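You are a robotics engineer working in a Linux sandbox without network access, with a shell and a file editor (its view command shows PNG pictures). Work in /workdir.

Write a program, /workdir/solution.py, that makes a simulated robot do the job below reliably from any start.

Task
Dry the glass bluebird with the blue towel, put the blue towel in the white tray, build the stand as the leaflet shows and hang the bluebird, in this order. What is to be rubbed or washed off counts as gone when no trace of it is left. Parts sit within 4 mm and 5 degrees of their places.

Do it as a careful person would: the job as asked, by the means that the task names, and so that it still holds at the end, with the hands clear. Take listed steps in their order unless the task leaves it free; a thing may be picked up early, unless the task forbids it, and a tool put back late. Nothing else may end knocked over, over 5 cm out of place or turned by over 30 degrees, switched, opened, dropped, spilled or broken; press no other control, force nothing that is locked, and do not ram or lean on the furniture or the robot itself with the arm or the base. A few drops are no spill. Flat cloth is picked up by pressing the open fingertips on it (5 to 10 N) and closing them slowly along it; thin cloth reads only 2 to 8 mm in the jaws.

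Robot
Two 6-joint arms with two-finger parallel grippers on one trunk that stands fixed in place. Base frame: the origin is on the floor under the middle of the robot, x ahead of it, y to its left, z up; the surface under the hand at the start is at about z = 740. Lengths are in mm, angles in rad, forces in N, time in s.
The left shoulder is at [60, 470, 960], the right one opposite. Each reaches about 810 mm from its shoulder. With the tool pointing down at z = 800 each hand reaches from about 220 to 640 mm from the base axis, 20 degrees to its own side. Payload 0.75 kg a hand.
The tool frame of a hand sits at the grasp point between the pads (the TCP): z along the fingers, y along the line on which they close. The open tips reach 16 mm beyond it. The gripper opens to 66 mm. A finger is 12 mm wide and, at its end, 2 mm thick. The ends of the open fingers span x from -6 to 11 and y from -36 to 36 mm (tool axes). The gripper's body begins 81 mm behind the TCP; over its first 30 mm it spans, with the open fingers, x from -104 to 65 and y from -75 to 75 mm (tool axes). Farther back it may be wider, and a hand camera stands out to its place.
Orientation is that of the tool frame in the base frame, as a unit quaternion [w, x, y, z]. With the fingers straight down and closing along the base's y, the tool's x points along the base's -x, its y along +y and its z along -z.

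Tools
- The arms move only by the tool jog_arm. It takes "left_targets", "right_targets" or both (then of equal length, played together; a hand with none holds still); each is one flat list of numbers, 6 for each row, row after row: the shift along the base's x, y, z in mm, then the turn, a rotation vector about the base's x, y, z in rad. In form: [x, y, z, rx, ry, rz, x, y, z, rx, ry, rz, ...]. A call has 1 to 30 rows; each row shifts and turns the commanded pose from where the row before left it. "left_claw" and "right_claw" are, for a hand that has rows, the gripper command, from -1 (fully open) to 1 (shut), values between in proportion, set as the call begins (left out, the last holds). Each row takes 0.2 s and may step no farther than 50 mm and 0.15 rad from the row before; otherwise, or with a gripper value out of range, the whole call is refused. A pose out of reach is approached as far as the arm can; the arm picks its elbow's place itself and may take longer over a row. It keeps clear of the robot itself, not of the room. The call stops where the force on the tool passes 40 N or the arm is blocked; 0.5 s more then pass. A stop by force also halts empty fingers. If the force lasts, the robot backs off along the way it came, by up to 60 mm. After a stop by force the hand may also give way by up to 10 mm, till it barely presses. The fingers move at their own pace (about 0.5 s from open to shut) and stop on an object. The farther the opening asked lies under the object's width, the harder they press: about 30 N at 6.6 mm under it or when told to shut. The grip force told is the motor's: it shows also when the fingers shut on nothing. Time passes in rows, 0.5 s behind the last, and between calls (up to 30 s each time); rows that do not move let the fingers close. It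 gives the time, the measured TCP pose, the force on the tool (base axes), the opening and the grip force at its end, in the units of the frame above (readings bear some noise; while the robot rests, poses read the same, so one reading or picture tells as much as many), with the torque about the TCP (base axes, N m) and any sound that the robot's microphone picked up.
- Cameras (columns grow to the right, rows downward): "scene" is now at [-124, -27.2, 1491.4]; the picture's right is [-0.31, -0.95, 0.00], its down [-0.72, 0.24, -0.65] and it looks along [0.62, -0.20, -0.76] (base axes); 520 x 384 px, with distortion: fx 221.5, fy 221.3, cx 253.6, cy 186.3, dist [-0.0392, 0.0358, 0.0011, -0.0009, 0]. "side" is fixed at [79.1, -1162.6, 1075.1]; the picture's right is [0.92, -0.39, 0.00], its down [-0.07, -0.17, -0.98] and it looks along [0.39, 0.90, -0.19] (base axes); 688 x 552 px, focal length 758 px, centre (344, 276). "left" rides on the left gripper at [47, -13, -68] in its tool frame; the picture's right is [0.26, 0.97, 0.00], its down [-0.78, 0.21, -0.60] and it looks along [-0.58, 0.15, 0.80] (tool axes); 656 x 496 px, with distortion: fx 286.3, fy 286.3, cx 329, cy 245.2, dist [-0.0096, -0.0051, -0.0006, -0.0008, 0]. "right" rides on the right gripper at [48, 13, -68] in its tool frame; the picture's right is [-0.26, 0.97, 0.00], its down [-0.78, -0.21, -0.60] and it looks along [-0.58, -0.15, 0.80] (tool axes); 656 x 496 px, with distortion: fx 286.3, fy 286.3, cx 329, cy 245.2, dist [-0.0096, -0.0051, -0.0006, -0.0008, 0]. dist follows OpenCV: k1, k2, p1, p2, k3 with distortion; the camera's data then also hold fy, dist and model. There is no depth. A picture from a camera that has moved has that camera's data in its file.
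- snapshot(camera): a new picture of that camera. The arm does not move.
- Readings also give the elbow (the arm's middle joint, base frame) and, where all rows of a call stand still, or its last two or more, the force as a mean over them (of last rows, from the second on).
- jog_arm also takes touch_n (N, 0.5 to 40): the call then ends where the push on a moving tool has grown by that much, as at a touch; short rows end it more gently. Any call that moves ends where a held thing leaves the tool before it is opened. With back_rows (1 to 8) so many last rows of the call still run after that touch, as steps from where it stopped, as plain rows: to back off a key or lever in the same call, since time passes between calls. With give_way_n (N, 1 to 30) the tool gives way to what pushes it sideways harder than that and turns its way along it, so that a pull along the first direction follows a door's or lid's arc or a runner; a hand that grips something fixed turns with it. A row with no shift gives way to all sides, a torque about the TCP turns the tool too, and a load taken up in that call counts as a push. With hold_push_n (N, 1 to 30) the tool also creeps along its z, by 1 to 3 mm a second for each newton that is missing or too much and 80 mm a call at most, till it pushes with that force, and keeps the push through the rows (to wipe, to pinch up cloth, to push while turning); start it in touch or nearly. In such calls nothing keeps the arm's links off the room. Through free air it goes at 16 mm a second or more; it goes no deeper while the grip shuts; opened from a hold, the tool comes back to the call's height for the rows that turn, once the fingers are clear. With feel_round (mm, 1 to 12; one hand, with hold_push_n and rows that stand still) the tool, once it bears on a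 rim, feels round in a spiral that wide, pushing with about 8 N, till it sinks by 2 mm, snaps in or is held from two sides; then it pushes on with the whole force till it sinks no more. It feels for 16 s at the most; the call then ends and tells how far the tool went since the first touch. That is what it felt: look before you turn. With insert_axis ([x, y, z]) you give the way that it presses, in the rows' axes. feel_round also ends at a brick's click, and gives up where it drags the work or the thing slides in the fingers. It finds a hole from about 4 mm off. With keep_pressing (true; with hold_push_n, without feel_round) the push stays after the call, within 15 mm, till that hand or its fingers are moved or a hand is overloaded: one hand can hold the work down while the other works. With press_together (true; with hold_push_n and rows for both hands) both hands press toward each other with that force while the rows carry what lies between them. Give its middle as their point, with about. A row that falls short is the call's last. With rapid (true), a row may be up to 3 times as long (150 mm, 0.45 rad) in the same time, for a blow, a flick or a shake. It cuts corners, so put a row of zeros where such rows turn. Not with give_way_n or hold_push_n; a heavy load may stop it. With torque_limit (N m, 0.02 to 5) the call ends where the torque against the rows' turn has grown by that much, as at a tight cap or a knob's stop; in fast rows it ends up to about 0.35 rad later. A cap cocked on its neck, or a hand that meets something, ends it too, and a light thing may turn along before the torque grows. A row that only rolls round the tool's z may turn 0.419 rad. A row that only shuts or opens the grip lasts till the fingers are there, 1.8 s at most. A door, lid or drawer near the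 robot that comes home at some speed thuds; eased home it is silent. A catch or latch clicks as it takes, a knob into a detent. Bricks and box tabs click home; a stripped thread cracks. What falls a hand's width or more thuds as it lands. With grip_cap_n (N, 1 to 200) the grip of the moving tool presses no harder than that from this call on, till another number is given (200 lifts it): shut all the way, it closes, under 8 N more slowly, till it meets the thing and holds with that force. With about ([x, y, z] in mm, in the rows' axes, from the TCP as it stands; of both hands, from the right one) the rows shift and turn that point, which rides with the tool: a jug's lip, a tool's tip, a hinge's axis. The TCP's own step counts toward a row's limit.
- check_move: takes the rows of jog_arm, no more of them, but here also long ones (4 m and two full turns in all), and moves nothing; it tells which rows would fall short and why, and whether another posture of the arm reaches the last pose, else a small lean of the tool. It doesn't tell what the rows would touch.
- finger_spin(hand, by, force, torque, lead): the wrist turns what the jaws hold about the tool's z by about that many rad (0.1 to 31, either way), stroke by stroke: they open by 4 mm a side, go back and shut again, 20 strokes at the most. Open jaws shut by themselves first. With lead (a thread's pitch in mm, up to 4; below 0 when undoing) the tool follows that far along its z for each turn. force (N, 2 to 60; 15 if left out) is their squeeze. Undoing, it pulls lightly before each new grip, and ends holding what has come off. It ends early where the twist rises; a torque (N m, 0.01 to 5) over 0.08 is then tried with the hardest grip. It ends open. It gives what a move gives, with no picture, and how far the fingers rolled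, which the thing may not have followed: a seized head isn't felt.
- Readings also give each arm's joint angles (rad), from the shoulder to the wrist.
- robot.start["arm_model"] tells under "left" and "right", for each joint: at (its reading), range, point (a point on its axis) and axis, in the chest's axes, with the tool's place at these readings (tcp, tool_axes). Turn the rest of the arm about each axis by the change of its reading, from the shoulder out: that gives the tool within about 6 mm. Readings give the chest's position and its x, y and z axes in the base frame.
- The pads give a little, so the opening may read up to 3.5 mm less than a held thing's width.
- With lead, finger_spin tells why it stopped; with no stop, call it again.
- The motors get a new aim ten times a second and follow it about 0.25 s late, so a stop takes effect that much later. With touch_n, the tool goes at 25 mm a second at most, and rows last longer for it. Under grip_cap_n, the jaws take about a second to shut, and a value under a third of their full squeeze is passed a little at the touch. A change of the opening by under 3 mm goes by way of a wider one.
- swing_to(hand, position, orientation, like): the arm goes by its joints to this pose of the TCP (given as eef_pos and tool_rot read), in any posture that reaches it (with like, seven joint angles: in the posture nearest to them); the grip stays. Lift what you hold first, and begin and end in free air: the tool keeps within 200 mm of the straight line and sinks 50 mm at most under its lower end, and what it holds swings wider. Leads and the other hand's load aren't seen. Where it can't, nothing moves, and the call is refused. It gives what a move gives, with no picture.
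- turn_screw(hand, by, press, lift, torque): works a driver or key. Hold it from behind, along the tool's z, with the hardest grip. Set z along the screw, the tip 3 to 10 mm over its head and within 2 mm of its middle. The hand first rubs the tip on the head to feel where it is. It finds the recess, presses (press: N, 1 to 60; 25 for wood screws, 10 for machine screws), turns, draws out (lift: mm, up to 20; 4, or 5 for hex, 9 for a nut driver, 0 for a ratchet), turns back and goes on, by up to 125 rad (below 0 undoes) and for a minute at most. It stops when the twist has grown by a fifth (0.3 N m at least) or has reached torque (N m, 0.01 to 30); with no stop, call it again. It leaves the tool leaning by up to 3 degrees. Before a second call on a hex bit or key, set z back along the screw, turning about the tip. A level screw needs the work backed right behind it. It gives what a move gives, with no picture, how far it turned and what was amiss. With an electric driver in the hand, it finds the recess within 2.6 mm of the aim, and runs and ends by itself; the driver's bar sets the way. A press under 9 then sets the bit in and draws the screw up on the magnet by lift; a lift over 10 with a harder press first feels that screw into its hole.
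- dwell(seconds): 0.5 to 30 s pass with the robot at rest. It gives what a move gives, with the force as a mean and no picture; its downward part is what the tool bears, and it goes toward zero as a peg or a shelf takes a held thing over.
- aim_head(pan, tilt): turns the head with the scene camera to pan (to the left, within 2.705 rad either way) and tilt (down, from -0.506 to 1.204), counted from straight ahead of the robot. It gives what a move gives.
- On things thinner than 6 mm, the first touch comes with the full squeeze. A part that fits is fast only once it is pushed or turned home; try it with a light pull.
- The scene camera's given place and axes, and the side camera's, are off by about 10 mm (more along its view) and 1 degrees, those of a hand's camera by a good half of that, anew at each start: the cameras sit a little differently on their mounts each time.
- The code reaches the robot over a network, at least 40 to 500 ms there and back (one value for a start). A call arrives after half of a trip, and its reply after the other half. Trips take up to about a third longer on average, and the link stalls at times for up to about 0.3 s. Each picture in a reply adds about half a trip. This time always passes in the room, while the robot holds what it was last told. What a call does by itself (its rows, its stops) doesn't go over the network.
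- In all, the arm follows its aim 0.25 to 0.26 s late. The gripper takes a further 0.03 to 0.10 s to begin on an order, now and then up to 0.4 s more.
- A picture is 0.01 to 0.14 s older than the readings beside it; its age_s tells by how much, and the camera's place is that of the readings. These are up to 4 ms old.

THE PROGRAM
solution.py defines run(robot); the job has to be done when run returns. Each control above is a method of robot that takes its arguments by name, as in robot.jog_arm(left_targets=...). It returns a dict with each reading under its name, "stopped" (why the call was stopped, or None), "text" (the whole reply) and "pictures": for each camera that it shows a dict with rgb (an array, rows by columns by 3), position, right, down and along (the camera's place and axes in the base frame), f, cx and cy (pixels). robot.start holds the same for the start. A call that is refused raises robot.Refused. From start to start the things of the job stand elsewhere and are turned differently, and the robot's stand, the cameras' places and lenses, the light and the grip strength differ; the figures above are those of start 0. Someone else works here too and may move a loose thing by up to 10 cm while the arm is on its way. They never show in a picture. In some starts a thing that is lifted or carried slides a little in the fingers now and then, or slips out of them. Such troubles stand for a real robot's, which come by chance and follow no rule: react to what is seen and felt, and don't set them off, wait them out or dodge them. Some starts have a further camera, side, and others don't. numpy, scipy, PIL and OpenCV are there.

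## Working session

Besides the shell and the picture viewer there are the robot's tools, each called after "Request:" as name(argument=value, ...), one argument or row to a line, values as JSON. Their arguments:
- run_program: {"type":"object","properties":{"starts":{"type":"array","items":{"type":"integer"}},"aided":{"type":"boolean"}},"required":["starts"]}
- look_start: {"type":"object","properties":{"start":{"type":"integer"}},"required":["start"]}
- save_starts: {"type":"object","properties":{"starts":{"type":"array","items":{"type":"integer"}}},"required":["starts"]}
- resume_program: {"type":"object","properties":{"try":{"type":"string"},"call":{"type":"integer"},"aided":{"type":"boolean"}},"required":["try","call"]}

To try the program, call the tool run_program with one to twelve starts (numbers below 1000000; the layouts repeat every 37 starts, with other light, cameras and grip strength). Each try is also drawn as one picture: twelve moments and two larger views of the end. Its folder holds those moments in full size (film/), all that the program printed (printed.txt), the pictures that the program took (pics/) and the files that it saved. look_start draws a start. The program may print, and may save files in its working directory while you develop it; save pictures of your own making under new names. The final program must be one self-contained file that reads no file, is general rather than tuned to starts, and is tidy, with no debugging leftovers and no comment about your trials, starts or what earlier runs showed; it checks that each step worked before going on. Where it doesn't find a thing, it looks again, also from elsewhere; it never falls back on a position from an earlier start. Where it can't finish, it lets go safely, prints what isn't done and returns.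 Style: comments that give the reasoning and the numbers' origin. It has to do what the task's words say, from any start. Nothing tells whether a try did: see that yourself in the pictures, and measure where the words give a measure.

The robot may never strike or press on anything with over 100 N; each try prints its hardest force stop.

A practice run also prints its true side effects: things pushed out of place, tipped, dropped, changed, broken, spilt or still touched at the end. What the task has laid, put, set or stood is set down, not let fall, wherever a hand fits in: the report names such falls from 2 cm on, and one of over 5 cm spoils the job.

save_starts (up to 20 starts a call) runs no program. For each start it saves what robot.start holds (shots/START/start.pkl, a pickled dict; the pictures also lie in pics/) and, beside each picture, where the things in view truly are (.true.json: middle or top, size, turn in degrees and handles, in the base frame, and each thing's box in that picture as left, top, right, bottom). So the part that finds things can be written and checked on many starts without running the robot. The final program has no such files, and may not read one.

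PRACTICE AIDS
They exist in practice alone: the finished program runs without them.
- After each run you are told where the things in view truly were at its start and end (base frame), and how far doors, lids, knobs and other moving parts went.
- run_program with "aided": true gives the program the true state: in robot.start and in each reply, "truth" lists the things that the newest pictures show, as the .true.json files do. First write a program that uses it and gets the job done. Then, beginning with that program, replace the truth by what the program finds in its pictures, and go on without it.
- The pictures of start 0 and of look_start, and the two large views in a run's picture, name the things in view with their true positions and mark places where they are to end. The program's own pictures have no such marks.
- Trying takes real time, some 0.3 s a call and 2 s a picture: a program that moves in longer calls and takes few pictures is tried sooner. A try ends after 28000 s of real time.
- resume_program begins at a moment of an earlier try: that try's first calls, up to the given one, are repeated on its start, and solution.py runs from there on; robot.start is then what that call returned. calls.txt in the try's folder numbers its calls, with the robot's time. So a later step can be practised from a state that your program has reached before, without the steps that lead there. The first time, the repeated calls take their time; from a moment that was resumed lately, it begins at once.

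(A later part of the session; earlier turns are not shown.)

View /workdir/dev/m.png

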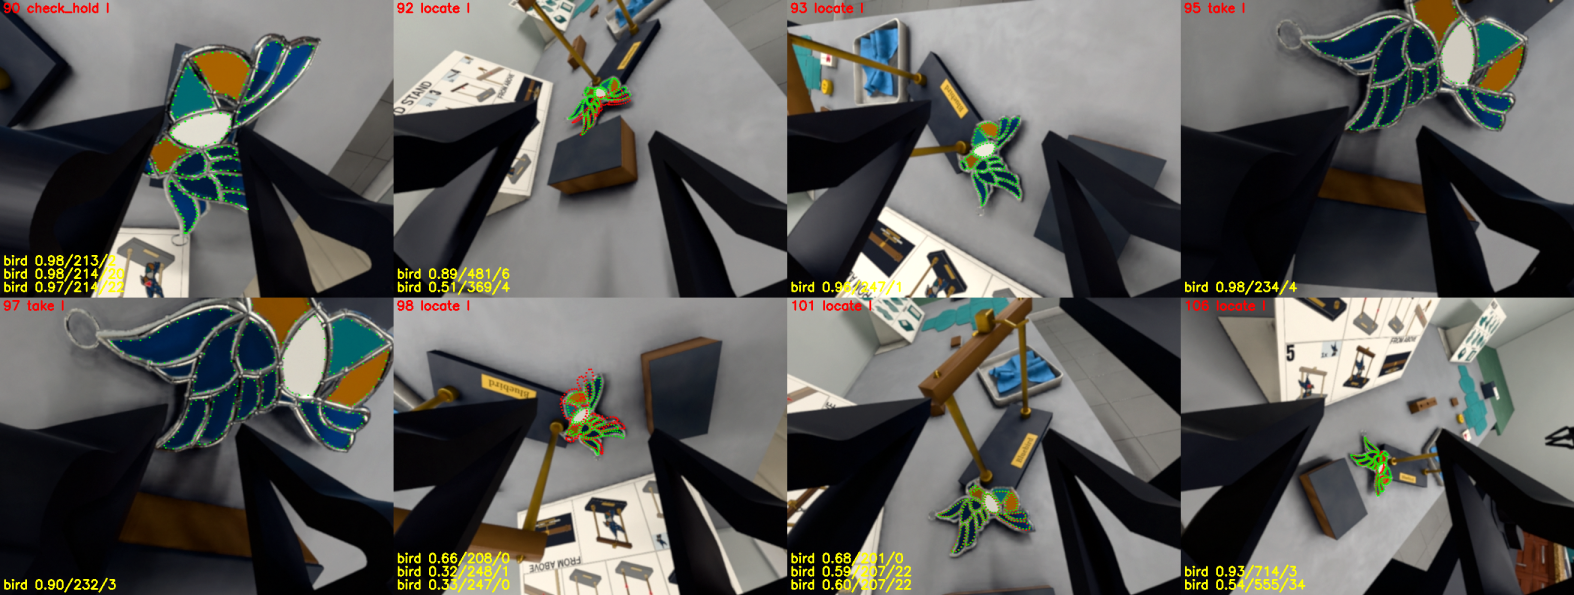

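```bash
cd /workdir && wc -l src/*.py && cat src/a_geom.py src/d_things.py
```

```text
   315 src/a_geom.py
   262 src/c_vision.py
    92 src/d_models.py
   201 src/d_things.py
   175 src/d_things_search.py
   216 src/e_belief.py
   263 src/f_arm.py
   383 src/g_rig.py
   333 src/h_hands.py
   431 src/i_job.py
  2671 total
import contextlib
import functools
import itertools

import cv2
import numpy as np
from scipy import ndimage
from scipy.spatial.transform import Rotation

# ----------------------------------------------------------------------------------------------
# Geometry. A pose is a 4 x 4 matrix in the base frame; lengths are in mm, angles in rad.
# ----------------------------------------------------------------------------------------------
TABLE = 740.0
EX, EY, EZ = np.eye(3)


class Trouble(Exception):
    """A step did not work as it should."""


def vec(*a):
    return np.array(a, float)


def unit(v):
    v = np.asarray(v, float)
    return v / np.maximum(np.linalg.norm(v, axis=-1, keepdims=True), 1e-12)


def norm(v):
    return float(np.linalg.norm(v))


def ramp(x, zero, one):
    return np.clip((x - zero) / (one - zero), 0, 1)


def wrap(a, period=2 * np.pi):
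    return (a + period / 2) % period - period / 2


def turn(w):
    return cv2.Rodrigues(np.asarray(w, float))[0]


def turn_of(R):
    return Rotation.from_matrix(R).as_rotvec()


def about(axis, a):
    """Turns about x (0), y (1) or z (2) for any array of angles."""
    a = np.asarray(a, float)
    i, j = (axis + 1) % 3, (axis + 2) % 3
    R = np.zeros(a.shape + (3, 3))
    R[..., axis, axis] = 1
    R[..., i, i] = R[..., j, j] = np.cos(a)
    R[..., j, i] = np.sin(a)
    R[..., i, j] = -np.sin(a)
    return R


def pose(p=(0, 0, 0), R=np.eye(3)):
    p, R = np.asarray(p, float), np.asarray(R, float)
    T = np.zeros(np.broadcast_shapes(p.shape[:-1], R.shape[:-2]) + (4, 4))
    T[..., :3, :3], T[..., :3, 3], T[..., 3, 3] = R, p, 1
    return T


def flat(x, y, yaw, z=TABLE):
    return pose((x, y, z), about(2, yaw))


def inv(T):
    return np.linalg.inv(T)


def at(T, p):
    """Points p of the frame T (or of each of an array of frames) in the frame that T is given in."""
    return np.asarray(p, float) @ np.swapaxes(T[..., :3, :3], -1, -2) + (T[:3, 3] if T.ndim == 2 else T[..., None, :3, 3])


def shifted(T, d):
    return pose(T[..., :3, 3] + d, T[..., :3, :3])


def nudged(T, x):
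    """T shifted by x[:3] and turned by x[3:6] about its own origin (outer axes)."""
    return pose(T[:3, 3] + x[:3], turn(x[3:6]) @ T[:3, :3])


def gap_between(A, B):
    """The nudge that takes A to B."""
    return np.r_[B[:3, 3] - A[:3, 3], turn_of(B[:3, :3] @ A[:3, :3].T)]


def yaw_of(T):
    return float(np.arctan2(T[1, 0], T[0, 0]))


def heading(a):
    return vec(np.cos(a), np.sin(a), 0)


def carried_to(J, lever):
    """The Jacobian of a pose's nudge, for a point that lies lever away on the same body."""
    return np.vstack([J[:3] + np.cross(J[3:].T, lever).T, J[3:]])


def lying(shift, yaw):
    """The spread of a thing that rests flat on the table."""
    return vec(shift, shift, 0.1, 0.001, 0.001, yaw)


def loose(shift, angle):
    return vec(shift, shift, shift, angle, angle, angle)


def spread_about(spread, lever):
    """The covariance of a pose whose errors are the given ones at a point lever short of its origin."""
    J = carried_to(np.eye(6), lever)
    return J @ np.diag(np.square(spread)) @ J.T


def tool_axes(azimuth, tilt, roll=0.0):
    """Fingers down, then leant by tilt so that they point toward azimuth, then rolled about their
    own axis. With no roll the jaws close along a level line and the camera hangs underneath."""
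    return about(2, azimuth) @ about(1, np.pi - np.asarray(tilt)) @ about(2, roll)


# ----------------------------------------------------------------------------------------------
# Arm kinematics. The link lengths and joint ranges are those of robot.start["arm_model"].
# Joints: waist, shoulder, elbow, forearm roll, wrist pitch, wrist roll; the left arm's waist and
# rolls count the other way round, which is undone when they are read.
# ----------------------------------------------------------------------------------------------
SHOULDER = {"left": vec(60, 470, 960), "right": vec(60, -470, 960)}
UPPER_ARM, UPPER_KINK, FOREARM, HAND = 305.9, 0.1974, 300.0, 199.8
# The ranges less a margin. The wrist pitch stays positive and the elbow a little bent: that keeps
# every path in joint space clear of the two singular postures.
Q_LOW = vec(-2.0, -1.2, 0.55, -2.9, 0.15, -2.95)
Q_HIGH = vec(2.0, 1.21, 2.95, 2.9, 2.10, 2.95)


def forward(side, q):
    """Tool pose, elbow and wrist centre for any array of joint vectors."""
    q = np.asarray(q, float)
    R = about(2, q[..., 0])
    elbow = SHOULDER[side] + UPPER_ARM * (R @ about(1, q[..., 1] + UPPER_KINK))[..., 2]
    R = R @ about(1, q[..., 1] + q[..., 2])
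    wrist = elbow + FOREARM * R[..., 2]
    R = R @ about(2, q[..., 3]) @ about(1, q[..., 4]) @ about(2, q[..., 5])
    return pose(wrist + HAND * R[..., 2], R), elbow, wrist


def inverse(side, T):
    """Joint vectors (elbow up) for any array of tool poses; NaN where the arm is too short."""
    R = T[..., :3, :3]
    w = T[..., :3, 3] - HAND * R[..., 2] - SHOULDER[side]
    c = ((w * w).sum(-1) - UPPER_ARM ** 2 - FOREARM ** 2) / (2 * UPPER_ARM * FOREARM)
    bend = np.arccos(np.where(np.abs(c) <= 1, c, np.nan))
    waist = np.arctan2(w[..., 1], w[..., 0])
    lean = (np.arctan2(np.hypot(w[..., 0], w[..., 1]), w[..., 2])
            - np.arctan2(FOREARM * np.sin(bend), UPPER_ARM + FOREARM * c))
    M = np.swapaxes(about(2, waist) @ about(1, lean + bend), -1, -2) @ R
    return np.stack([waist, lean - UPPER_KINK, bend + UPPER_KINK, np.arctan2(M[..., 1, 2], M[..., 0, 2]),
                     np.arccos(np.clip(M[..., 2, 2], -1, 1)), np.arctan2(M[..., 2, 1], -M[..., 2, 0])], -1)


def joint_room(q):
    """The least distance of any joint from its limit; negative where a pose is out of reach."""
    return np.nan_to_num(np.minimum(q - Q_LOW, Q_HIGH - q).min(-1), nan=-1.0)


# ----------------------------------------------------------------------------------------------
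# Clearance. The robot and what it carries are sets of balls (x, y, z, radius), the room is boxes.
# ----------------------------------------------------------------------------------------------
def balls_along(a, b, r, step=None):
    a, b = np.asarray(a, float), np.asarray(b, float)
    n = int(np.ceil(norm(b - a) / (step or 1.2 * r))) + 1
    return np.c_[np.linspace(a, b, n), np.full(n, r)]


# A finger tapers from its 2 x 10 mm end at z = 16 to about 40 mm at the slide; y counts from the pad.
FINGER_BALLS = np.vstack([balls_along((x0, y, z), (x1, y, z), r, 1.7 * r) for x0, x1, y, z, r in (
    (0, 7.5, 1.3, 14.2, 1.9), (-0.5, 7.3, 2.6, 10, 2.7), (-1.5, 7.4, 4.1, 4.5, 3.6), (-3, 7.4, 6, -2.5, 4.8),
    (-4, 7.6, 8.4, -11, 6.3), (-6, 8.3, 11.2, -21, 8.2), (-6, 8, 17, -35, 13), (-3, 5, 18, -52, 17), (0, 0, 18, -68, 21))])


def finger_balls(opening):
    one = FINGER_BALLS + np.multiply.outer(opening, (0, 0.5, 0, 0))[..., None, :]
    return np.concatenate([one, one * (1, -1, 1, 1)], -2)


def palm_balls(side):
    """The slide (150 mm wide), the bracket on the -x side, the motor and the hand's camera."""
    y = -13 if side == "left" else 13
    return np.vstack([balls_along((0, -58, -101), (0, 58, -101), 28, 24), balls_along((-35, 0, -114), (-80, 0, -110), 33, 24),
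                      balls_along((0, 0, -130), (0, 0, -200), 40), balls_along((49, y, -73), (40, y, -95), 21)])


class Box:
    def __init__(self, low, high, T=np.eye(4)):
        low, high = np.asarray(low, float), np.asarray(high, float)
        self.frame, self.half = T @ pose((low + high) / 2), (high - low) / 2

    def moved(self, T):
        return Box(-self.half, self.half, T @ self.frame)

    def distance(self, p):
        d = np.abs((p - self.frame[:3, 3]) @ self.frame[:3, :3]) - self.half
        return np.linalg.norm(np.maximum(d, 0), axis=-1) + np.minimum(d.max(-1), 0)

    def entry(self, points, ways, grow=0.0):
        """After how many times its way each point enters the box; infinite if it never does."""
        a, d = (points - self.frame[:3, 3]) @ self.frame[:3, :3], ways @ self.frame[:3, :3] + 1e-9
        t0, t1 = (-self.half - grow - a) / d, (self.half + grow - a) / d
        first = np.minimum(t0, t1).max(-1).clip(0)
        return np.where(first < np.maximum(t0, t1).min(-1), first, np.inf)

    def balls(self):
        r = max(self.half.min(), self.half.max() / 10)
        inner = np.maximum(self.half - r, 0)
        grid = np.stack(np.meshgrid(*[np.linspace(-h, h, int(np.ceil(h / r)) + 1) for h in inner]), -1).reshape(-1, 3)
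        return np.c_[at(self.frame, grid), np.full(len(grid), 1.15 * r)]


def balls_block(balls, points, eye):
    """Whether any of the balls lies between eye and points (arrays that broadcast)."""
    d = eye - points
    length = np.linalg.norm(d, axis=-1, keepdims=True)
    d = d / length
    along = d @ balls[:, :3].T - (d * points).sum(-1, keepdims=True)
    square = (balls[:, :3] ** 2).sum(1) + (points ** 2).sum(-1, keepdims=True) - 2 * points @ balls[:, :3].T
    return ((square - along ** 2 < balls[:, 3] ** 2) & (along > -0.5 * balls[:, 3]) & (along < length)).any(-1)


def clearance(balls, boxes):
    """The least gap, up to 70 mm, between each set of balls (..., n, 4) and the boxes. To save time
    the balls are taken in sixes, and each six is first tested as one large ball."""
    n = balls.shape[-2]
    sixes = balls.reshape(-1, n, 4)[:, np.minimum(np.arange(n + -n % 6), n - 1)].reshape(-1, (n + 5) // 6, 6, 4).astype(np.float32)
    middle = sixes[..., :3].mean(2)
    size = (np.linalg.norm(sixes[..., :3] - middle[:, :, None], axis=-1) + sixes[..., 3]).max(2)
    low, high = (middle - size[..., None]).min(1), (middle + size[..., None]).max(1)
    least = np.full(len(sixes), 70.0)
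    for box in boxes:
        centre, reach = box.frame[:3, 3], np.abs(box.frame[:3, :3]) @ box.half
        sets = np.flatnonzero(np.maximum(low - centre - reach, centre - reach - high).max(1) < least)
        if len(sets):
            i, j = np.nonzero(box.distance(middle[sets]) - size[sets] < least[sets, None])
            near = sixes[sets[i], j]
            np.minimum.at(least, sets[i], (box.distance(near[..., :3]) - near[..., 3]).min(-1))
    return least.reshape(balls.shape[:-2])


def moved_balls(T, balls):
    centres = at(T, balls[..., :3])
    return np.concatenate([centres, np.broadcast_to(balls[..., 3:], centres.shape[:-1] + (1,))], -1)


def link_balls(side, elbow, wrist):
    s = np.linspace(0, 1, 8)[:, None]
    upper = SHOULDER[side] + s[3:] * (elbow[..., None, :] - SHOULDER[side])
    fore = elbow[..., None, :] + s * (wrist - elbow)[..., None, :]
    centres = np.concatenate([upper, fore], -2)
    return np.concatenate([centres, np.full(centres.shape[:-1] + (1,), 46.0)], -1)


def find_path(start, goal, free, rng):
    """A path in joint space, as a list of corners: straight if that is free, else by two random
    trees that grow toward each other, then shortened. free(q) tells it for an array of postures."""
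    weight = vec(3, 3, 2, 0.6, 0.8, 0.5)        # about the lever of each joint, in 200 mm

    def steps(a, b):
        return np.linspace(a, b, int(norm((b - a) * weight) / 0.05) + 2)[1:]

    def clear(a, b):
        return bool(free(steps(a, b)).all())

    def grow(tree, target):
        near = int(np.argmin(np.linalg.norm((np.array([n for n, _ in tree]) - target) * weight, axis=1)))
        line = steps(tree[near][0], target)
        ok = free(line)
        n = len(line) if ok.all() else int(np.argmin(ok)) - 1
        if n > 0:
            tree.append((line[n - 1], near))
        return n > 0, ok.all()

    def branch(tree):
        out, k = [], len(tree) - 1
        while k is not None:
            out.append(tree[k][0])
            k = tree[k][1]
        return out

    if clear(start, goal):
        return [start, goal]
    trees = [[(start, None)], [(goal, None)]]
    for k in range(400):
        a, b = trees[k % 2], trees[1 - k % 2]
        sample = start + rng.random() * (goal - start) + rng.normal(size=6) * (0.15 + k / 400) / np.sqrt(weight)
        sample[1] -= 0.3 * rng.random()          # the free room is above the table
        if grow(a, np.clip(sample, Q_LOW, Q_HIGH))[0] and grow(b, a[-1][0])[1]:
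            path = branch(trees[0])[::-1] + branch(trees[1])[1:]
            break
    else:
        return None
    for _ in range(40):
        if len(path) < 3:
            break
        i, j = np.sort(rng.choice(len(path) - 1, 2, replace=False))
        a, b = (path[k] + rng.random() * (path[k + 1] - path[k]) for k in (i, j))
        if clear(a, b):
            path = path[:i + 1] + [a, b] + path[j + 1:]
    return path



# ----------------------------------------------------------------------------------------------
# How the things can be held. A grasp is the tool's pose in the thing's frame.
# ----------------------------------------------------------------------------------------------
PAD_X = 3.5         # the middle of the pads, along the tool's x


def degrees(*a):
    return np.radians(np.arange(*a))


def leaning(tilt, toward, down=-EZ):
    return np.cos(tilt) * down + np.sin(tilt) * toward


class Grasps:
    """Each entry: the point between the pads, the line on which they close, the way the fingers
    point, how far the tips reach past that point, the thing's width there, and a cost. That gives
    two holds. poses are all the ways for the open hand to stand, and hold tells what each leads to.
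    With slants it may stand askew, which reaches farther; the pads then square the thing up as they
    close. It opens by play more than the width, or where room is short by only TIGHT, and always
    comes along the thing's faces. give is by how much the hold may be shallower than it should."""

    def __init__(self, entries, slants=(), play=16.0, give=0.0):
        point, closing, way, depth, width, cost = (np.repeat(column, 2, axis=0) for column in zip(*entries))
        closing = unit(closing) * np.resize((1, -1), len(cost))[:, None]
        lean, twist, room = np.array([(*slant, room) for slant in ((0, 0), *slants) for room in (play, TIGHT)[:1 + (give > 0)]]).T
        R = np.stack([np.cross(closing, way), closing, way], -1)[:, None] @ about(0, lean) @ about(2, twist)
        poses = pose(point[:, None] - PAD_X * R[..., 0] - (16 - depth)[:, None, None] * R[..., 2], R)
        self.holds, self.widths, self.hold_costs, self.play, self.give = poses[:, 0], width, cost, play, give
        self.poses, self.hold = poses.reshape(-1, 4, 4), np.repeat(np.arange(len(cost)), len(room))
        self.ways, self.slants = way[self.hold], np.tile(np.hypot(lean, twist), len(cost))
        self.costs = (cost[:, None] + 1.5 * (room < play)).ravel() + (1.5 + 3 * self.slants) * (self.slants > 0)
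        self.openings = (width[:, None] + room + 14 * (np.abs(lean) + np.abs(twist))).ravel()      # 14 mm: about a pad's diagonal
        self.opening = width.max() + play

    def over(self, place, floor):
        """The tool poses for a thing at place, each raised as far as it must and may be to keep the
        fingertips 0.8 mm over the floor, and these rises."""
        T = place @ self.poses
        up = np.c_[T[:, 2, 0], -np.abs(T[:, 2, 1]), T[:, 2, 2]]         # for the lower finger
        lowest = T[:, 2, 3] + up[:, 1] * self.openings / 2 + (up @ FINGER_BALLS[:, :3].T - FINGER_BALLS[:, 3]).min(1)
        rise = np.clip(floor + 0.8 - lowest, 0, self.give)
        return shifted(T, rise[:, None] * EZ), rise


TIGHT = 6.0
SLANTS = [np.radians((lean, twist)) for lean in (-26, -13, 0, 13, 26) for twist in (-24, -12, 0, 12, 24) if lean or twist]


def rod_grasps():
    """A little above the middle. The shallow ones are for a rod that lies on the table; held far from
    its middle, that swings down between the pads."""
    deep = [(110, tilt, 10, 0) for tilt in degrees(45, 106, 15)]
    shallow = [(z, tilt, 3.5 - 5.5 * abs(np.cos(tilt)), 1.5 + ((z - 100) / 22) ** 2) for z in (35, 70, 100, 130, 165) for tilt in degrees(30, 151, 20)]
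    return Grasps([(z * EZ, heading(a + np.pi / 2), leaning(tilt, heading(a)), depth, 9.5, 0.4 * abs(tilt - 1.3) + cost)
                   for a in degrees(0, 360, 15) for z, tilt, depth, cost in deep + shallow], np.radians([(0, -20), (0, 20)]), give=1.5)


def bar_grasps():
    return Grasps([(vec(x, 0, 0), np.cross(down, EX), leaning(tilt, EX, down), 4.5 - 1.5 * abs(tilt), 15.6, 0.5 * abs(tilt) + abs(x) / 60 + abs(down[1]))
                   for tilt in degrees(-60, 61, 12) for x in (-80, -40, 0, 40, 80) for down in (EZ, -EZ, EY, -EY)], SLANTS, give=5.0)


def hook_grasps():
    """By the cube's two free sides; else by its front and back, with the tips stopping 2.5 mm short
    of the wire's axis; else, only to move it, by the peg."""
    sides = [(vec(0, 0, 8), EX, leaning(tilt, EY), 4, 13.6, 0.3 * abs(tilt)) for tilt in degrees(-180, 180, 8)]
    front = [(WIRE[0] * EZ, EY, leaning(tilt, EX), -2.5, 13.6, 0.8 + 0.25 * (10 - abs(6.7 * np.sin(tilt)) - abs(1.05 + 7.25 * np.cos(tilt))))
             for tilt in degrees(-180, 180, 8)]
    peg = [(vec(0, 0, -11), closing, leaning(tilt, np.cross(closing, EZ), EZ), 3, 5.8, 1.5) for closing in (EX, EY) for tilt in degrees(-96, 97, 8)]
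    return Grasps(sides + front + peg, SLANTS, 14.0, 3.0)


def bird_grasps():
    """By its rim, from either face, between two points that face each other. Best is across the tail's
    root, with one pad in the notch behind it and one on the belly; the others are for a bird that has
    fallen. The lower corner of a leaning fingertip is aimed at the points, 1 mm over what the bird lies on."""
    pairs = [((-7, -30), (36.5, -30), 0), ((-29, 27), (-29, -3.5), 3), ((-8.5, -35), (34.5, -57), 4), ((-11.5, 35), (14, 41), 4),
             ((-38, 30), (-45, 3), 4), ((-25, -67), (3, -70), 4)]
    entries = []
    for (a, b, cost), down, tilt in itertools.product(pairs, (-EZ, EZ), degrees(-50, 51, 10)):
        a, b = vec(*a, 2.5), vec(*b, 2.5)
        along = np.cross(EZ, unit(b - a))
        entries.append(((a + b) / 2 + 5.2 * np.sin(tilt) * along, b - a, leaning(tilt, along, down),
                        (1.5 - 4 * abs(np.sin(tilt))) / np.cos(tilt), norm(b - a), cost + abs(tilt) + 6 * tilt ** 2))
    return Grasps(entries, play=10.0, give=0.8)


def base_grasps():
    """The slab is too wide for the jaws, so the base is held by a socket; the tips stay 2.5 mm off the slab."""
    return Grasps([(vec(x, 0, 29), heading(a + np.pi / 2), leaning(tilt, heading(a)), (6 - 5 * np.sin(tilt)) / np.cos(tilt), 2 * SOCKET_RADIUS, 0.5 * tilt)
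                   for x in (-SOCKET_X, SOCKET_X) for a in degrees(0, 360, 15) for tilt in degrees(0, 46, 15)])


def towel_grasps():
    """In its middle, with the lower corner of the fingertips 4 mm over what it lies on."""
    return Grasps([(vec(0, 0, 4 + 5 * np.sin(tilt)), heading(a + np.pi / 2), leaning(tilt, heading(a)), 0, 2, 1.5 * tilt + 0.2 * abs(np.sin(a)))
                   for a in degrees(0, 360, 15) for tilt in degrees(0, 41, 10)], play=64.0)


# ----------------------------------------------------------------------------------------------
# What the things look like from afar: groups of points that should show a colour class, or not
# ----------------------------------------------------------------------------------------------
def grid(xs, ys, z):
    return np.array([(x, y, z) for x in xs for y in ys], float)


def border(x0, x1, y0, y1, z, step):
    corners = np.array([(x0, y0, z), (x1, y0, z), (x1, y1, z), (x0, y1, z)], float)
    return np.vstack([spaced(a, b, step) for a, b in zip(corners, np.roll(corners, -1, 0))])


def ring(centre, radius, n):
    return np.array([centre + radius * heading(a) for a in np.arange(n) * 2 * np.pi / n])


def pane_middles(contrast):
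    return np.array([0.35 * corners[k] + 0.65 * corners.mean(0) for c, corners in PANES if c is contrast for k in (0, len(corners) // 2)])


def on_sheet(points):
    return at(SHEET_FRAME, points[:, [0, 2, 1]])


SHEET_FRAME = pose(R=about(0, -np.arctan2(LEAFLET_TOP[1], LEAFLET_TOP[2])))
LOOKS = {
    "base": [("warm", grid(range(-28, 29, 14), (-35, -27), SLAB_TOP)), ("dark", border(-92, 92, -17, 38, SLAB_TOP, 22)),
             ("warm", np.vstack([ring(vec(x, 0, SOCKET_TOP), 7, 6) for x in (-SOCKET_X, SOCKET_X)])),
             ("not dark", border(-116, 116, -61, 61, 10, 24))],
    "upright": [("brass", spaced(vec(0, 0, 0), vec(0, 0, ROD_LENGTH), 10)),
                ("not brass", np.vstack([spaced(vec(0, y, 0), vec(0, y, ROD_LENGTH), 30) for y in (-13, 13)]))],
    "holder": [("warm", border(-13, 120, -9, 9, 30, 16)), ("not warm", border(-38, 145, -36, 36, 18, 20)),
               *[("warm", spaced(vec(x, 0, 60), vec(x, 0, 180), 15)) for x in HOLDER_HOLES]],
    "bar": [("warm", border(-86, 86, -4, 4, 4, 12)), ("not warm", border(-103, 103, -21, 21, 0, 14))],
    "cube": [("brass", np.vstack([np.zeros(3), ring(0, 4.5, 6)])), ("not brass", ring(0, 19, 14))],
    "bird": [("navy", pane_middles(BLUE)), ("warm", pane_middles(WARM)), ("not dark", pane_middles(BRIGHT)),
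             ("not navy", border(-62, 56, -90, 78, BIRD_FACE, 24))],
    "tray": [("white", grid(range(-75, 76, 25), range(-60, 61, 24), 5)), ("not white", border(-108, 108, -96, 96, 12, 22))],
    "leaflet": [("dark", on_sheet(grid(range(70, 181, 22), (50, 92), 0))), ("dark", on_sheet(spaced(vec(-68, 54, 0), vec(10, 34, 0), 12))),
                ("white", on_sheet(border(-195, 195, 14, 285, 0, 25))), ("white", on_sheet(grid((-98, 34), range(20, 121, 20), 0))),
                ("not white", np.vstack([grid(range(-200, 201, 40), (-18,), 0), grid((-232, 232), range(-5, 36, 10), 0)]))],
}


class Kind:
    """rests: the ways it may lie on the table. same: the turns that leave it the same. twins: the
    poses that only look so from afar. covers: the solids whose colours might be taken for another thing's."""

    def __init__(self, edges=(), solids=(), grasps=None, rests=(np.eye(4),), same=(np.eye(3),), twins=(), covers=slice(None)):
        self.edges, self.solids, self.grasps, self.rests, self.twins = edges, solids, grasps, np.array(rests), (np.eye(4), *twins)
        self.same, self.covers = pose(R=np.array(same)), solids[covers]
        self.balls = np.vstack([np.zeros((0, 4))] + [box.balls() for box in solids])
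        self.corners = np.vstack([np.zeros((0, 3))] + [at(box.frame, box.half * list(itertools.product((-1, 1), repeat=3))) for box in solids])


# The hook lies as an arch on its peg and wire (leaning by 32 degrees), on a side, on its back or on its head.
HOOK_RESTS = [pose((0, 0, 16.8), about(0, 0.56)), pose((0, 0, 6.9), about(1, np.pi / 2)), pose((0, 0, 6.9), about(1, -np.pi / 2)),
              pose((0, 0, 6.9), about(0, -np.pi / 2)), pose((0, 0, CUBE), about(0, np.pi))]
FACE_DOWN = pose(RING, about(1, np.pi)) @ pose(-RING)       # the bird turned over about its ring
KINDS = {
    "base": Kind(BASE, [Box((-100, -45, 0), (100, 45, SLAB_TOP)), Box((-36, -41, 19), (36, -21, 21))]
                 + [Box((x - 9.7, -9.7, SLAB_TOP), (x + 9.7, 9.7, SOCKET_TOP)) for x in (-SOCKET_X, SOCKET_X)], base_grasps(), covers=slice(1, None)),
    "upright": Kind(ROD, [Box((-4.5, -4.5, z), (4.5, 4.5, z + ROD_LENGTH / 2)) for z in (0, ROD_LENGTH / 2)], rod_grasps(),
                    [pose((-ROD_LENGTH / 2, 0, 4.7), about(1, np.pi / 2))], about(2, degrees(0, 360, 15)), [pose((0, 0, ROD_LENGTH), about(0, np.pi))]),
    "holder": Kind(HOLDER, [Box((-19, -16, 0), (126, 16, HOLDER_TOP))]),
    "bar": Kind(BAR, [Box((x, -8, -8), (x + 90, 8, 8)) for x in (-90, 0)], bar_grasps(),
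                [pose((0, 0, BAR_HALF), about(0, a)) for a in (0, 0, 0, np.pi / 2)],
                [about(2, a) @ about(0, b) for a in (0, np.pi) for b in (0, np.pi)], [pose(R=about(0, np.pi / 2))]),
    "hook": Kind(HOOK, [Box((-6.7, -6.7, 0), (6.7, 6.7, CUBE)), Box((-3, -3, -PEG), (3, 3, 0)), Box((-1.5, -43, 0), (1.5, -6.7, 7.5))],
                 hook_grasps(), HOOK_RESTS),
    "bird": Kind(BIRD, [Box((-53, -12, 0), (47, 36, 5)), Box((-8, 36, 0), (22, 66, 5)), Box((-7, 66, 1), (6, 82, 4)),
                        Box((-3, -46, 0), (33, -12, 5)), Box((-25, -82, 0), (33, -46, 5))], bird_grasps(), [np.eye(4), FACE_DOWN]),
    "block": Kind(BLOCK, [Box((-39, -70, 0), (39, 56, BLOCK_TOP))]),
    "tray": Kind(TRAY, [Box((-96, -83, 0), (96, 83, 4))] + [Box((x - 5, -83, 0), (x + 5, 83, 24)) for x in (-91, 91)]
                 + [Box((-96, y - 5, 0), (96, y + 5, 24)) for y in (-78, 78)], twins=[pose(R=about(2, np.pi / 2))], covers=slice(0)),
    "towel": Kind((), [Box((-75, -85, 0), (75, 85, 20))], towel_grasps(), covers=slice(0)),
    "leaflet": Kind(LEAFLET, [Box((-LEAFLET_HALF, -3, 0), (LEAFLET_HALF, 60, norm(LEAFLET_TOP)), SHEET_FRAME)]),
}
KINDS.update({"finger%+d" % s: Kind(FINGERS[s]) for s in (-1, 1)})


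# The parts' places in the base's frame, in the leaflet's order. An upright sinks 30 mm into its
# socket, the bar rests on the uprights' shoulders and the hook points to the name plate's side.
RODS = ("first upright", "second upright")
SEAT = 4.0
BAR_HEIGHT = SEAT + ROD_SHOULDER + BAR_HALF
PARTS = {RODS[0]: pose((-SOCKET_X, 0, SEAT)), RODS[1]: pose((SOCKET_X, 0, SEAT)), "bar": pose((0, 0, BAR_HEIGHT)),
         "hook": pose((0, 0, BAR_HEIGHT + BAR_HALF))}
RING_DROP = 4.9     # the ring is 12 mm wide inside and the wire 2.2 mm thick
# How things sit in one another: the pose, its spread (from the play in the joint) and the parent.
SEATS = {**{rod: (PARTS[rod], vec(0.2, 0.2, 0.2, 0.012, 0.012, 0.001), "base") for rod in RODS},
         "bar": (PARTS["bar"], vec(2, 2, 0.7, 0.02, 0.005, 0.02), "base"),
         "hook": (pose((0, 0, BAR_HALF)), vec(0.3, 0.3, 0.5, 0.03, 0.03, 0.05), "bar"),
         "bird": (pose(WIRE[2] - RING_DROP * EZ, about(0, np.pi / 2)) @ pose(-RING), spread_about(vec(1.5, 1.5, 1, 0.08, 0.08, 0.2), -RING[1] * EZ), "hook")}
STORED = {rod: (pose((x, 0, HOLDER_FLOOR)), vec(0.7, 0.7, 0.3, 0.012, 0.012, 0.001), "holder") for rod, x in zip(RODS, HOLDER_HOLES[::-1])}


def kind_of(name):
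    return KINDS[name.split()[-1]]
```

```bash
cd /workdir && cat src/h_hands.py
```

```text
# ----------------------------------------------------------------------------------------------
# Picking up, setting down and lining up
# ----------------------------------------------------------------------------------------------
BACK = pose((0, 0, -35))        # from a grasp to where the hand begins its straight way in
RISE = 45.0                     # lifts an upright clear of its 32 mm deep hole
RELAY = 4.0                     # the cost of setting a thing down to take it anew
PINCH = 12.0                    # from the towel's grasp to 8 mm under it: the arm gives about 1 mm for each newton


class Goals:
    """Poses that a thing may be brought to, each with a cost. It comes from lead away, and must be
    held within span of its origin."""

    def __init__(self, poses, costs=0.0, lead=RISE * EZ, span=np.inf):
        self.poses, self.costs, self.lead, self.span = np.reshape(poses, (-1, 4, 4)), np.zeros(len(poses)) + costs, lead, span


class Hands(Rig):
    def __init__(self, robot):
        super().__init__(robot)
        self.taken_from = {}
        self.failed = {name: np.zeros(len(kind_of(name).grasps.holds)) for name in ("towel", "base", *SEATS)}    # tries, for each hold

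    def go(self, arm, T, margin=18.0, speed=180.0):
        """Travels to T; the other arm makes room if it must."""
        q = inverse(arm.side, T)
        if arm.room(q) < min(30, arm.room(q, ("other arm",)) - 1):
            self.park(arm.other)
        if not arm.travel(T, margin, speed):
            self.park(arm.other)
            if not any(arm.travel(T, less, speed) for less in (margin, margin / 2)):
                raise Trouble("no free way for the %s arm" % arm.side)

    def strains(self, arm, name, places, grasps, slack=0.0, lead=RISE * EZ):
        """For each of the thing's places and each grasp, the strain there, backed off and lead away."""
        T = np.asarray(places)[:, None] @ grasps
        return arm.worst_strain([T, T @ BACK, shifted(T, lead)], kind_of(name).grasps.opening, (name,), slack)

    def grasp_poses(self, name):
        kind, place = kind_of(name), self.belief[name]
        return kind.grasps.over(place, max(TABLE, at(place, kind.corners)[:, 2].min()))

    def pick_costs(self, arm, name):
        """For each hold the least cost of taking the thing where it is, and the grasp that has it."""
        kind, place, (T, rise) = kind_of(name), self.belief[name], self.grasp_poses(name)
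        grasps, starts = kind.grasps, shifted(T, BACK[2, 3] * kind.grasps.ways @ place[:3, :3].T)
        cost = grasps.costs + 0.3 * rise + arm.worst_strain([T, starts, shifted(T, RISE * EZ)], grasps.openings, (name, "towel"))
        k = np.isfinite(cost) & (grasps.slants > 0)
        if k.any():         # the thing must not swing into another as it is squared up
            before, after = moved_balls(place, kind.balls), moved_balls(T[k] @ inv(grasps.holds[grasps.hold[k]]), kind.balls)
            boxes = self.obstacles((name, "table", "towel"))
            gaps = np.minimum(clearance(after, boxes), clearance((before + after) / 2, boxes))
            cost[k] += np.where(gaps > min(8, clearance(before, boxes) - 1), 0, np.inf)
        cost = cost.reshape(len(grasps.holds), -1)
        return cost.min(1) + 2 * self.failed[name], cost.argmin(1) + cost.shape[1] * np.arange(len(cost))

    def goal_costs(self, arm, name, goals, holds, slack=0.0):
        """For each goal and each hold."""
        cost = self.strains(arm, name, goals.poses, holds, slack, goals.lead) + goals.costs[:, None]
        return np.where(np.linalg.norm(holds[:, :3, 3], axis=1) < goals.span, cost, np.inf)

    def put_costs(self, arm, name, goals, which):
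        """For each hold in which, the least cost of bringing the thing to a goal."""
        holds = kind_of(name).grasps.holds
        cost = np.full(len(holds), np.inf)
        cost[which] = self.goal_costs(arm, name, goals, holds[which]).min(0, initial=np.inf)
        return cost

    def choose(self, name, goals, picks):
        """The cost, arm and grasp that best suit both the thing's present place and a goal. The
        dearer picks are only reckoned with if they might still win."""
        best, least = (np.inf, None, None), min(cost.min() for cost, _ in picks.values())
        for (low, high), arm in itertools.product(((0, least + 1), (least + 1, np.inf)), picks):
            cost, grasp = picks[arm]
            cost = cost + self.put_costs(arm, name, goals, (cost >= low) & (cost < min(high, best[0] - 0.5)))
            if cost.min() < best[0]:
                best = cost.min(), arm, grasp[cost.argmin()]
        return best

    def holder_of(self, name):
        return next((arm for arm in self.arms if arm.held == name), None)

    def free_places(self, name, drop=0.0):
        """Places to lay the thing down (drop over the table), and the cost of each. Half of them are chosen to
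        suit the way it is held, or can be taken. The draw is fixed, so that a planned place comes up again."""
        kind, n, rng, holder = kind_of(name), 6000, np.random.default_rng(0), self.holder_of(name)
        home, soft = self.taken_from[name] if holder else self.belief[name], name == "towel"
        near = np.linspace(0, 1, n)[:, None] ** 1.5 * rng.normal(size=(n, 3)) * (200, 200, 1 if soft else 6)
        places = pose(np.c_[home[:2, 3] + near[:, :2], np.full(n, TABLE + drop)], about(2, yaw_of(home) + near[:, 2]))
        places = places @ rng.choice(kind.rests, n) @ rng.choice(kind.same, n)
        corners, luck = at(places, kind.corners)[..., :2], 12 * rng.random(n)
        gaps = np.full(n, -np.inf)
        inside = np.all((corners > self.low - 5) & (corners < np.minimum(self.high + 5, (680, 1e4))), (1, 2))
        if inside.any():
            gaps[inside] = clearance(moved_balls(places[inside], kind.balls), self.obstacles((name, "table")))
        order = np.argsort(luck - np.minimum(gaps, 30))[:1000]
        order, suits = order[gaps[order] > (-6 if soft else 8)], []
        for arm in [holder] if holder else self.arms:
            if holder:
                holds = inv(self.belief.value[name])[None]
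            else:
                cost = self.pick_costs(arm, name)[0]
                holds = kind.grasps.holds[np.argsort(cost)[:min(10, np.isfinite(cost).sum())]]
            suits.append(np.isfinite(self.strains(arm, name, places[order], holds, 1.5 if holder else 0.0)).any(1))
        half = {"towel": 30, "hook": 350}.get(name, 100)      # the hook has many ways to lie
        order = np.union1d(order[:half], order[np.any(suits, 0)][:half])
        return places[order], RELAY + 8 / (gaps[order] + 10)

    def relay(self, name, costs):
        """costs(arm, holds wanted) is what each hold costs at one end of the thing's way. Returns
        the free places with their costs from that end, and the holds' costs with up to two of these
        places in between."""
        grasps, (places, fees) = kind_of(name).grasps, self.free_places(name)
        steps = {arm: self.strains(arm, name, places, grasps.holds) for arm in self.arms}
        costs = {arm: costs(arm, np.isfinite(steps[arm]).any(0)) for arm in self.arms}
        for _ in range(2):
            value = fees + np.min([(steps[arm] + costs[arm]).min(1) for arm in self.arms], 0)
            costs = {arm: np.minimum(costs[arm], grasps.hold_costs + (steps[arm] + value[:, None]).min(0, initial=np.inf)) for arm in self.arms}
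        return Goals(places[np.isfinite(value)], value[np.isfinite(value)]), costs

    def stations(self, name, goals):
        """Free places, each with the cost of going on from there to the goals."""
        return self.relay(name, lambda arm, wanted: kind_of(name).grasps.hold_costs + self.put_costs(arm, name, goals, wanted))[0]

    def best_goal(self, arm, goals):
        """The goal that suits the way the thing is really held, or None."""
        cost = self.goal_costs(arm, arm.held, goals, inv(self.belief.value[arm.held])[None], 1.5)[:, 0]
        return goals.poses[cost.argmin()] if np.isfinite(cost).any() else None

    def free_hands(self, keep=None):
        for arm in self.arms:
            if arm.held and arm.held != keep:
                self.put_by(arm, Goals([self.taken_from[arm.held]]))

    def check_neighbours(self, name):
        """A falling thing or a groping hand may have pushed the tray or the base."""
        for other in ("tray", "base"):
            if self.gap(name, other) < 45:
                self.belief.loosen(other, lying(10, 0.08))
                self.locate(other)

    def fetch(self, name, goals):
        """Gets the thing into a hand so that it can go to one of the goals, if need be by laying it
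        down on the way. Returns the arm and that goal."""
        self.free_hands(name)
        for _ in range(8):
            arm = self.holder_of(name)
            if arm:
                goal = self.best_goal(arm, goals)
                if goal is not None:
                    return arm, goal
                self.put_by(arm, goals)
            self.locate(name)
            if name in self.strayed or self.failed[name].any():
                self.check_neighbours(name)
            picks = {arm: self.pick_costs(arm, name) for arm in self.arms}
            best = self.choose(name, goals, picks)
            if best[0] > 2 * RELAY:
                best = min(best, self.choose(name, self.stations(name, goals), picks), key=lambda option: option[0])
            if not np.isfinite(best[0]):
                break
            self.take(best[1], name, best[2])
        raise Trouble("no hand can get a fitting hold of the %s" % name)

    def take(self, arm, name, k):
        """Takes the thing with its grasp k. A hold that fails is less likely to be chosen again."""
        hold, self.taken_from[name] = kind_of(name).grasps.hold[k], self.belief[name]
        G = inv(self.belief[name]) @ self.grasp_poses(name)[0][k]
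        self.failed[name][hold] += 1
        if name == "towel":
            self.pinch(arm, G)
        else:
            self.reach_for(arm, name, G, k)
            self.grip(arm, name, k)
        self.failed[name][hold] -= 1

    def reach_for(self, arm, name, G, k):
        """Brings the open hand to G in the thing's frame, looking at the thing at each stage."""
        belief, grasps, planned = self.belief, kind_of(name).grasps, self.belief[name]
        start, close = (shifted(G, back * grasps.ways[k]) for back in (BACK[2, 3], -18))
        arm.jaws(grasps.openings[k])
        self.go(arm, planned @ start)
        arm.way_back = [arm.tool]
        for stage in (close, G):
            if not self.spot([arm.look()], name):
                raise Trouble("the %s is not where it was" % name)
            change = gap_between(planned @ G, belief[name] @ G)
            if norm(change[:3]) > 15 or norm(change[3:]) > 0.25:
                raise Trouble("the %s has been moved" % name)
            if stage is G and arm.miss(belief[name] @ close) > grasps.openings[k] / 10:
                arm.settle(belief[name] @ close, 1.2)
            arm.line(belief[name] @ stage, speed=30)
        fit = self.edge_fit([arm.look()], name)
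        if not self.trusted(fit) and fit.count > 30 and fit.share < 0.3:
            raise Trouble("the %s has shifted under the fingers" % name)
        if arm.miss(belief[name] @ G) > 0.8:
            arm.settle(belief[name] @ G)

    def grip(self, arm, name, k):
        """Shuts the jaws, and lifts the thing unless it is the base."""
        belief, grasps, place, tool = self.belief, kind_of(name).grasps, self.belief[name], arm.tool
        width, slant, seated = grasps.widths[grasps.hold[k]], grasps.slants[k], belief.parent[name]
        off = gap_between(np.eye(4), inv(tool) @ place @ grasps.poses[k]) * (1, 0, 1, 0, 1, 0)     # the pads square it up
        self.touching = True
        if slant:       # under so low a cap the jaws close slowly, and the thing swings round gently
            arm.jaws(0, grip_cap_n=6)
        arm.jaws(0, grip_cap_n=200)
        if not -4.0 < arm.opening - width < 1.9:
            raise Trouble("the jaws read %.1f mm on the %s" % (arm.opening, name))
        held = nudged(np.eye(4), off) @ inv(grasps.holds[grasps.hold[k]])
        belief.put(name, held, spread_about(vec(1.5, 0.2, 1.5, 0, 0.04, 0) + (0.012 + 0.5 * slant) * vec(8, 0, 8, 1, 0.3, 1), held[:3, 3]), arm.side)
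        arm.held, arm.least_gap, arm.setbacks = name, max(width - 8, 1.0), 0
        if name != "base":
            self.lift(arm, RISE)
            if not self.check_hold(arm) and not seated:
                self.touching = True
                arm.line(tool, speed=25)
                self.let_go(arm, place, loose(5, 0.1))
                raise Trouble("the %s did not sit in the jaws as it should" % name)

    def lift(self, arm, height):
        arm.way_back = [shifted(arm.tool, height * EZ)]
        arm.line(shifted(arm.tool, 10 * EZ), speed=20)
        arm.line(*arm.way_back)
        self.touching = False

    def pinch(self, arm, G):
        """The open fingertips press on the cloth and close along it in steps."""
        belief = self.belief
        arm.jaws(66)
        self.go(arm, shifted(belief["towel"] @ G, 60 * EZ))
        sight, = self.sights([arm.look()], "towel")
        blue, seen = sight.read(self.cloth, sight.view.colours["blue"])
        if np.sum(seen & (blue < 0.2)) > 0.3 * seen.sum():
            raise Trouble("the towel is not where it was")
        arm.way_back, self.touching = [arm.tool], True
        arm.line(shifted(belief["towel"] @ G, -PINCH * EZ))
        for opening in (50, 35, 20, 8, 0):
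            arm.jaws(opening)
        if arm.opening < 0.8:
            raise Trouble("the fingers shut on no cloth")
        belief.put("towel", inv(G), loose(5, 0.1), arm.side)
        arm.held, arm.least_gap = "towel", 0.6
        self.lift(arm, 70)

    def check_hold(self, arm):
        """Sees anew how the thing sits between the pads, for it may have slid or turned there."""
        name, belief, view, best = arm.held, self.belief, arm.look(), None
        before, held = belief.state(), belief.value[name]
        near, far, askew = (spread_about(vec(slide, across, slide, tip, swing, tip), held[:3, 3])
                            for slide, across, swing, tip in ((2.5, 0.1, 0.04, 0.005), (9, 0.1, 0.15, 0.005), (4, 2, 0.1, 0.12)))
        rolled = [(held @ KINDS["bar"].twins[1], far, 8, 0.05)] if name == "bar" else []
        for T, spread, tries, handicap in [(held, near, 3, 0.0), (held, far, 16, 0.12), (held, askew, 16, 0.2), *rolled]:
            belief.restore(before)
            belief.value[name] = T
            belief.loosen(name, spread)
            fit = self.edge_fit([view], name, tries)
            merit = fit.score - handicap * fit.count        # the likelier guess wins a near tie
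            if best is None or (merit > best[0] and fit.share > 0.55):
                best = merit, fit, belief.state()
        belief.restore(best[2])
        return self.trusted(best[1], 0.45)

    def tool_for(self, arm, place):
        """The tool pose that puts the held thing at place."""
        return place @ inv(self.belief.value[arm.held])

    def let_go(self, arm, T, spread, parent=None):
        """Opens the jaws and backs off; the thing is then taken to be at T in the parent's frame."""
        name, arm.held = arm.held, None
        self.belief.put(name, T, spread, parent)
        arm.way_back = [shifted(arm.tool, 60 * EZ) if name == "towel" else arm.tool @ BACK]
        arm.jaws(min(arm.opening + kind_of(name).grasps.play - 2, 66))
        arm.line(*arm.way_back)
        self.touching, arm.way_on = False, []

    def set_down(self, arm, place):
        name = arm.held
        self.go(arm, self.tool_for(arm, shifted(place, (70 if name == "towel" else RISE) * EZ)), 35 if name == "towel" else 18)
        if name != "towel":
            self.check_hold(arm)
        arm.way_back = [arm.tool]
        arm.line(self.tool_for(arm, shifted(place, 5 * EZ)))
        self.touching = True
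        arm.line(self.tool_for(arm, shifted(place, -1.5 * EZ)), speed=15)
        self.let_go(arm, place, loose(3, 0.12) if name == "hook" else lying(4, 0.08))
        self.note(name)

    def put_by(self, arm, goals):
        """Lays the held thing on the table, where it can best be taken on to the goals. If the
        fingertips would meet the table first, it is let go a few millimetres above it."""
        name = arm.held
        place = self.best_goal(arm, self.stations(name, goals))
        if place is not None:
            return self.set_down(arm, place)
        for drop in (0, 4, 9, 16):
            place = self.best_goal(arm, Goals(*self.free_places(name, drop)))
            if place is not None:
                self.set_down(arm, place)
                return self.lose(name)
        raise Trouble("there is no free place for the %s" % name)

    def watch(self, watcher, name, point, target, distance):
        """Takes the watcher to where it learns most about how a point of one thing lies to the target."""
        known = np.linalg.inv(self.belief.between(name, point, target) + 0.01 * np.eye(3))

        def worth(lines):       # from 17 to 45 degrees up: flatter hides the holes, steeper the part's end
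            e, blur = unit(lines), 0.1 + 0.0012 * np.linalg.norm(lines, axis=1)
            left = np.linalg.inv(known + (np.eye(3) - e[:, :, None] * e[:, None, :]) / blur[:, None, None] ** 2)
            slope = np.maximum(0.3 - e[:, 2], e[:, 2] - 0.7).clip(0)
            return -0.8 * np.log(left[:, 0, 0] + left[:, 1, 1] + 0.3 * left[:, 2, 2]) - 8 * slope

        spots = at(self.belief[name], point) + np.vstack([np.zeros(3), 18 * np.eye(3), -18 * np.eye(3)])
        return self.view(watcher, spots, distance, worth, (target, name))

    def recover(self):
        """Takes the hands out of touch the way they came."""
        for arm in self.arms:
            way, arm.way_back, arm.way_on = arm.way_back, [], []
            try:
                if arm.held == "base":
                    self.let_go(arm, flat(*self.belief["base"][:2, 3], yaw_of(self.belief["base"])), lying(8, 0.12))
                elif way:
                    if not arm.held and arm.value("grasp_force") > 3:
                        arm.jaws(min(arm.opening + 14, 66))
                    arm.line(*way, speed=30)
                    self.touching = False
                    arm.settle(way[-1], 3.0)
            except Trouble as trouble:
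                print("Backing off:", trouble)
        self.touching = False
```

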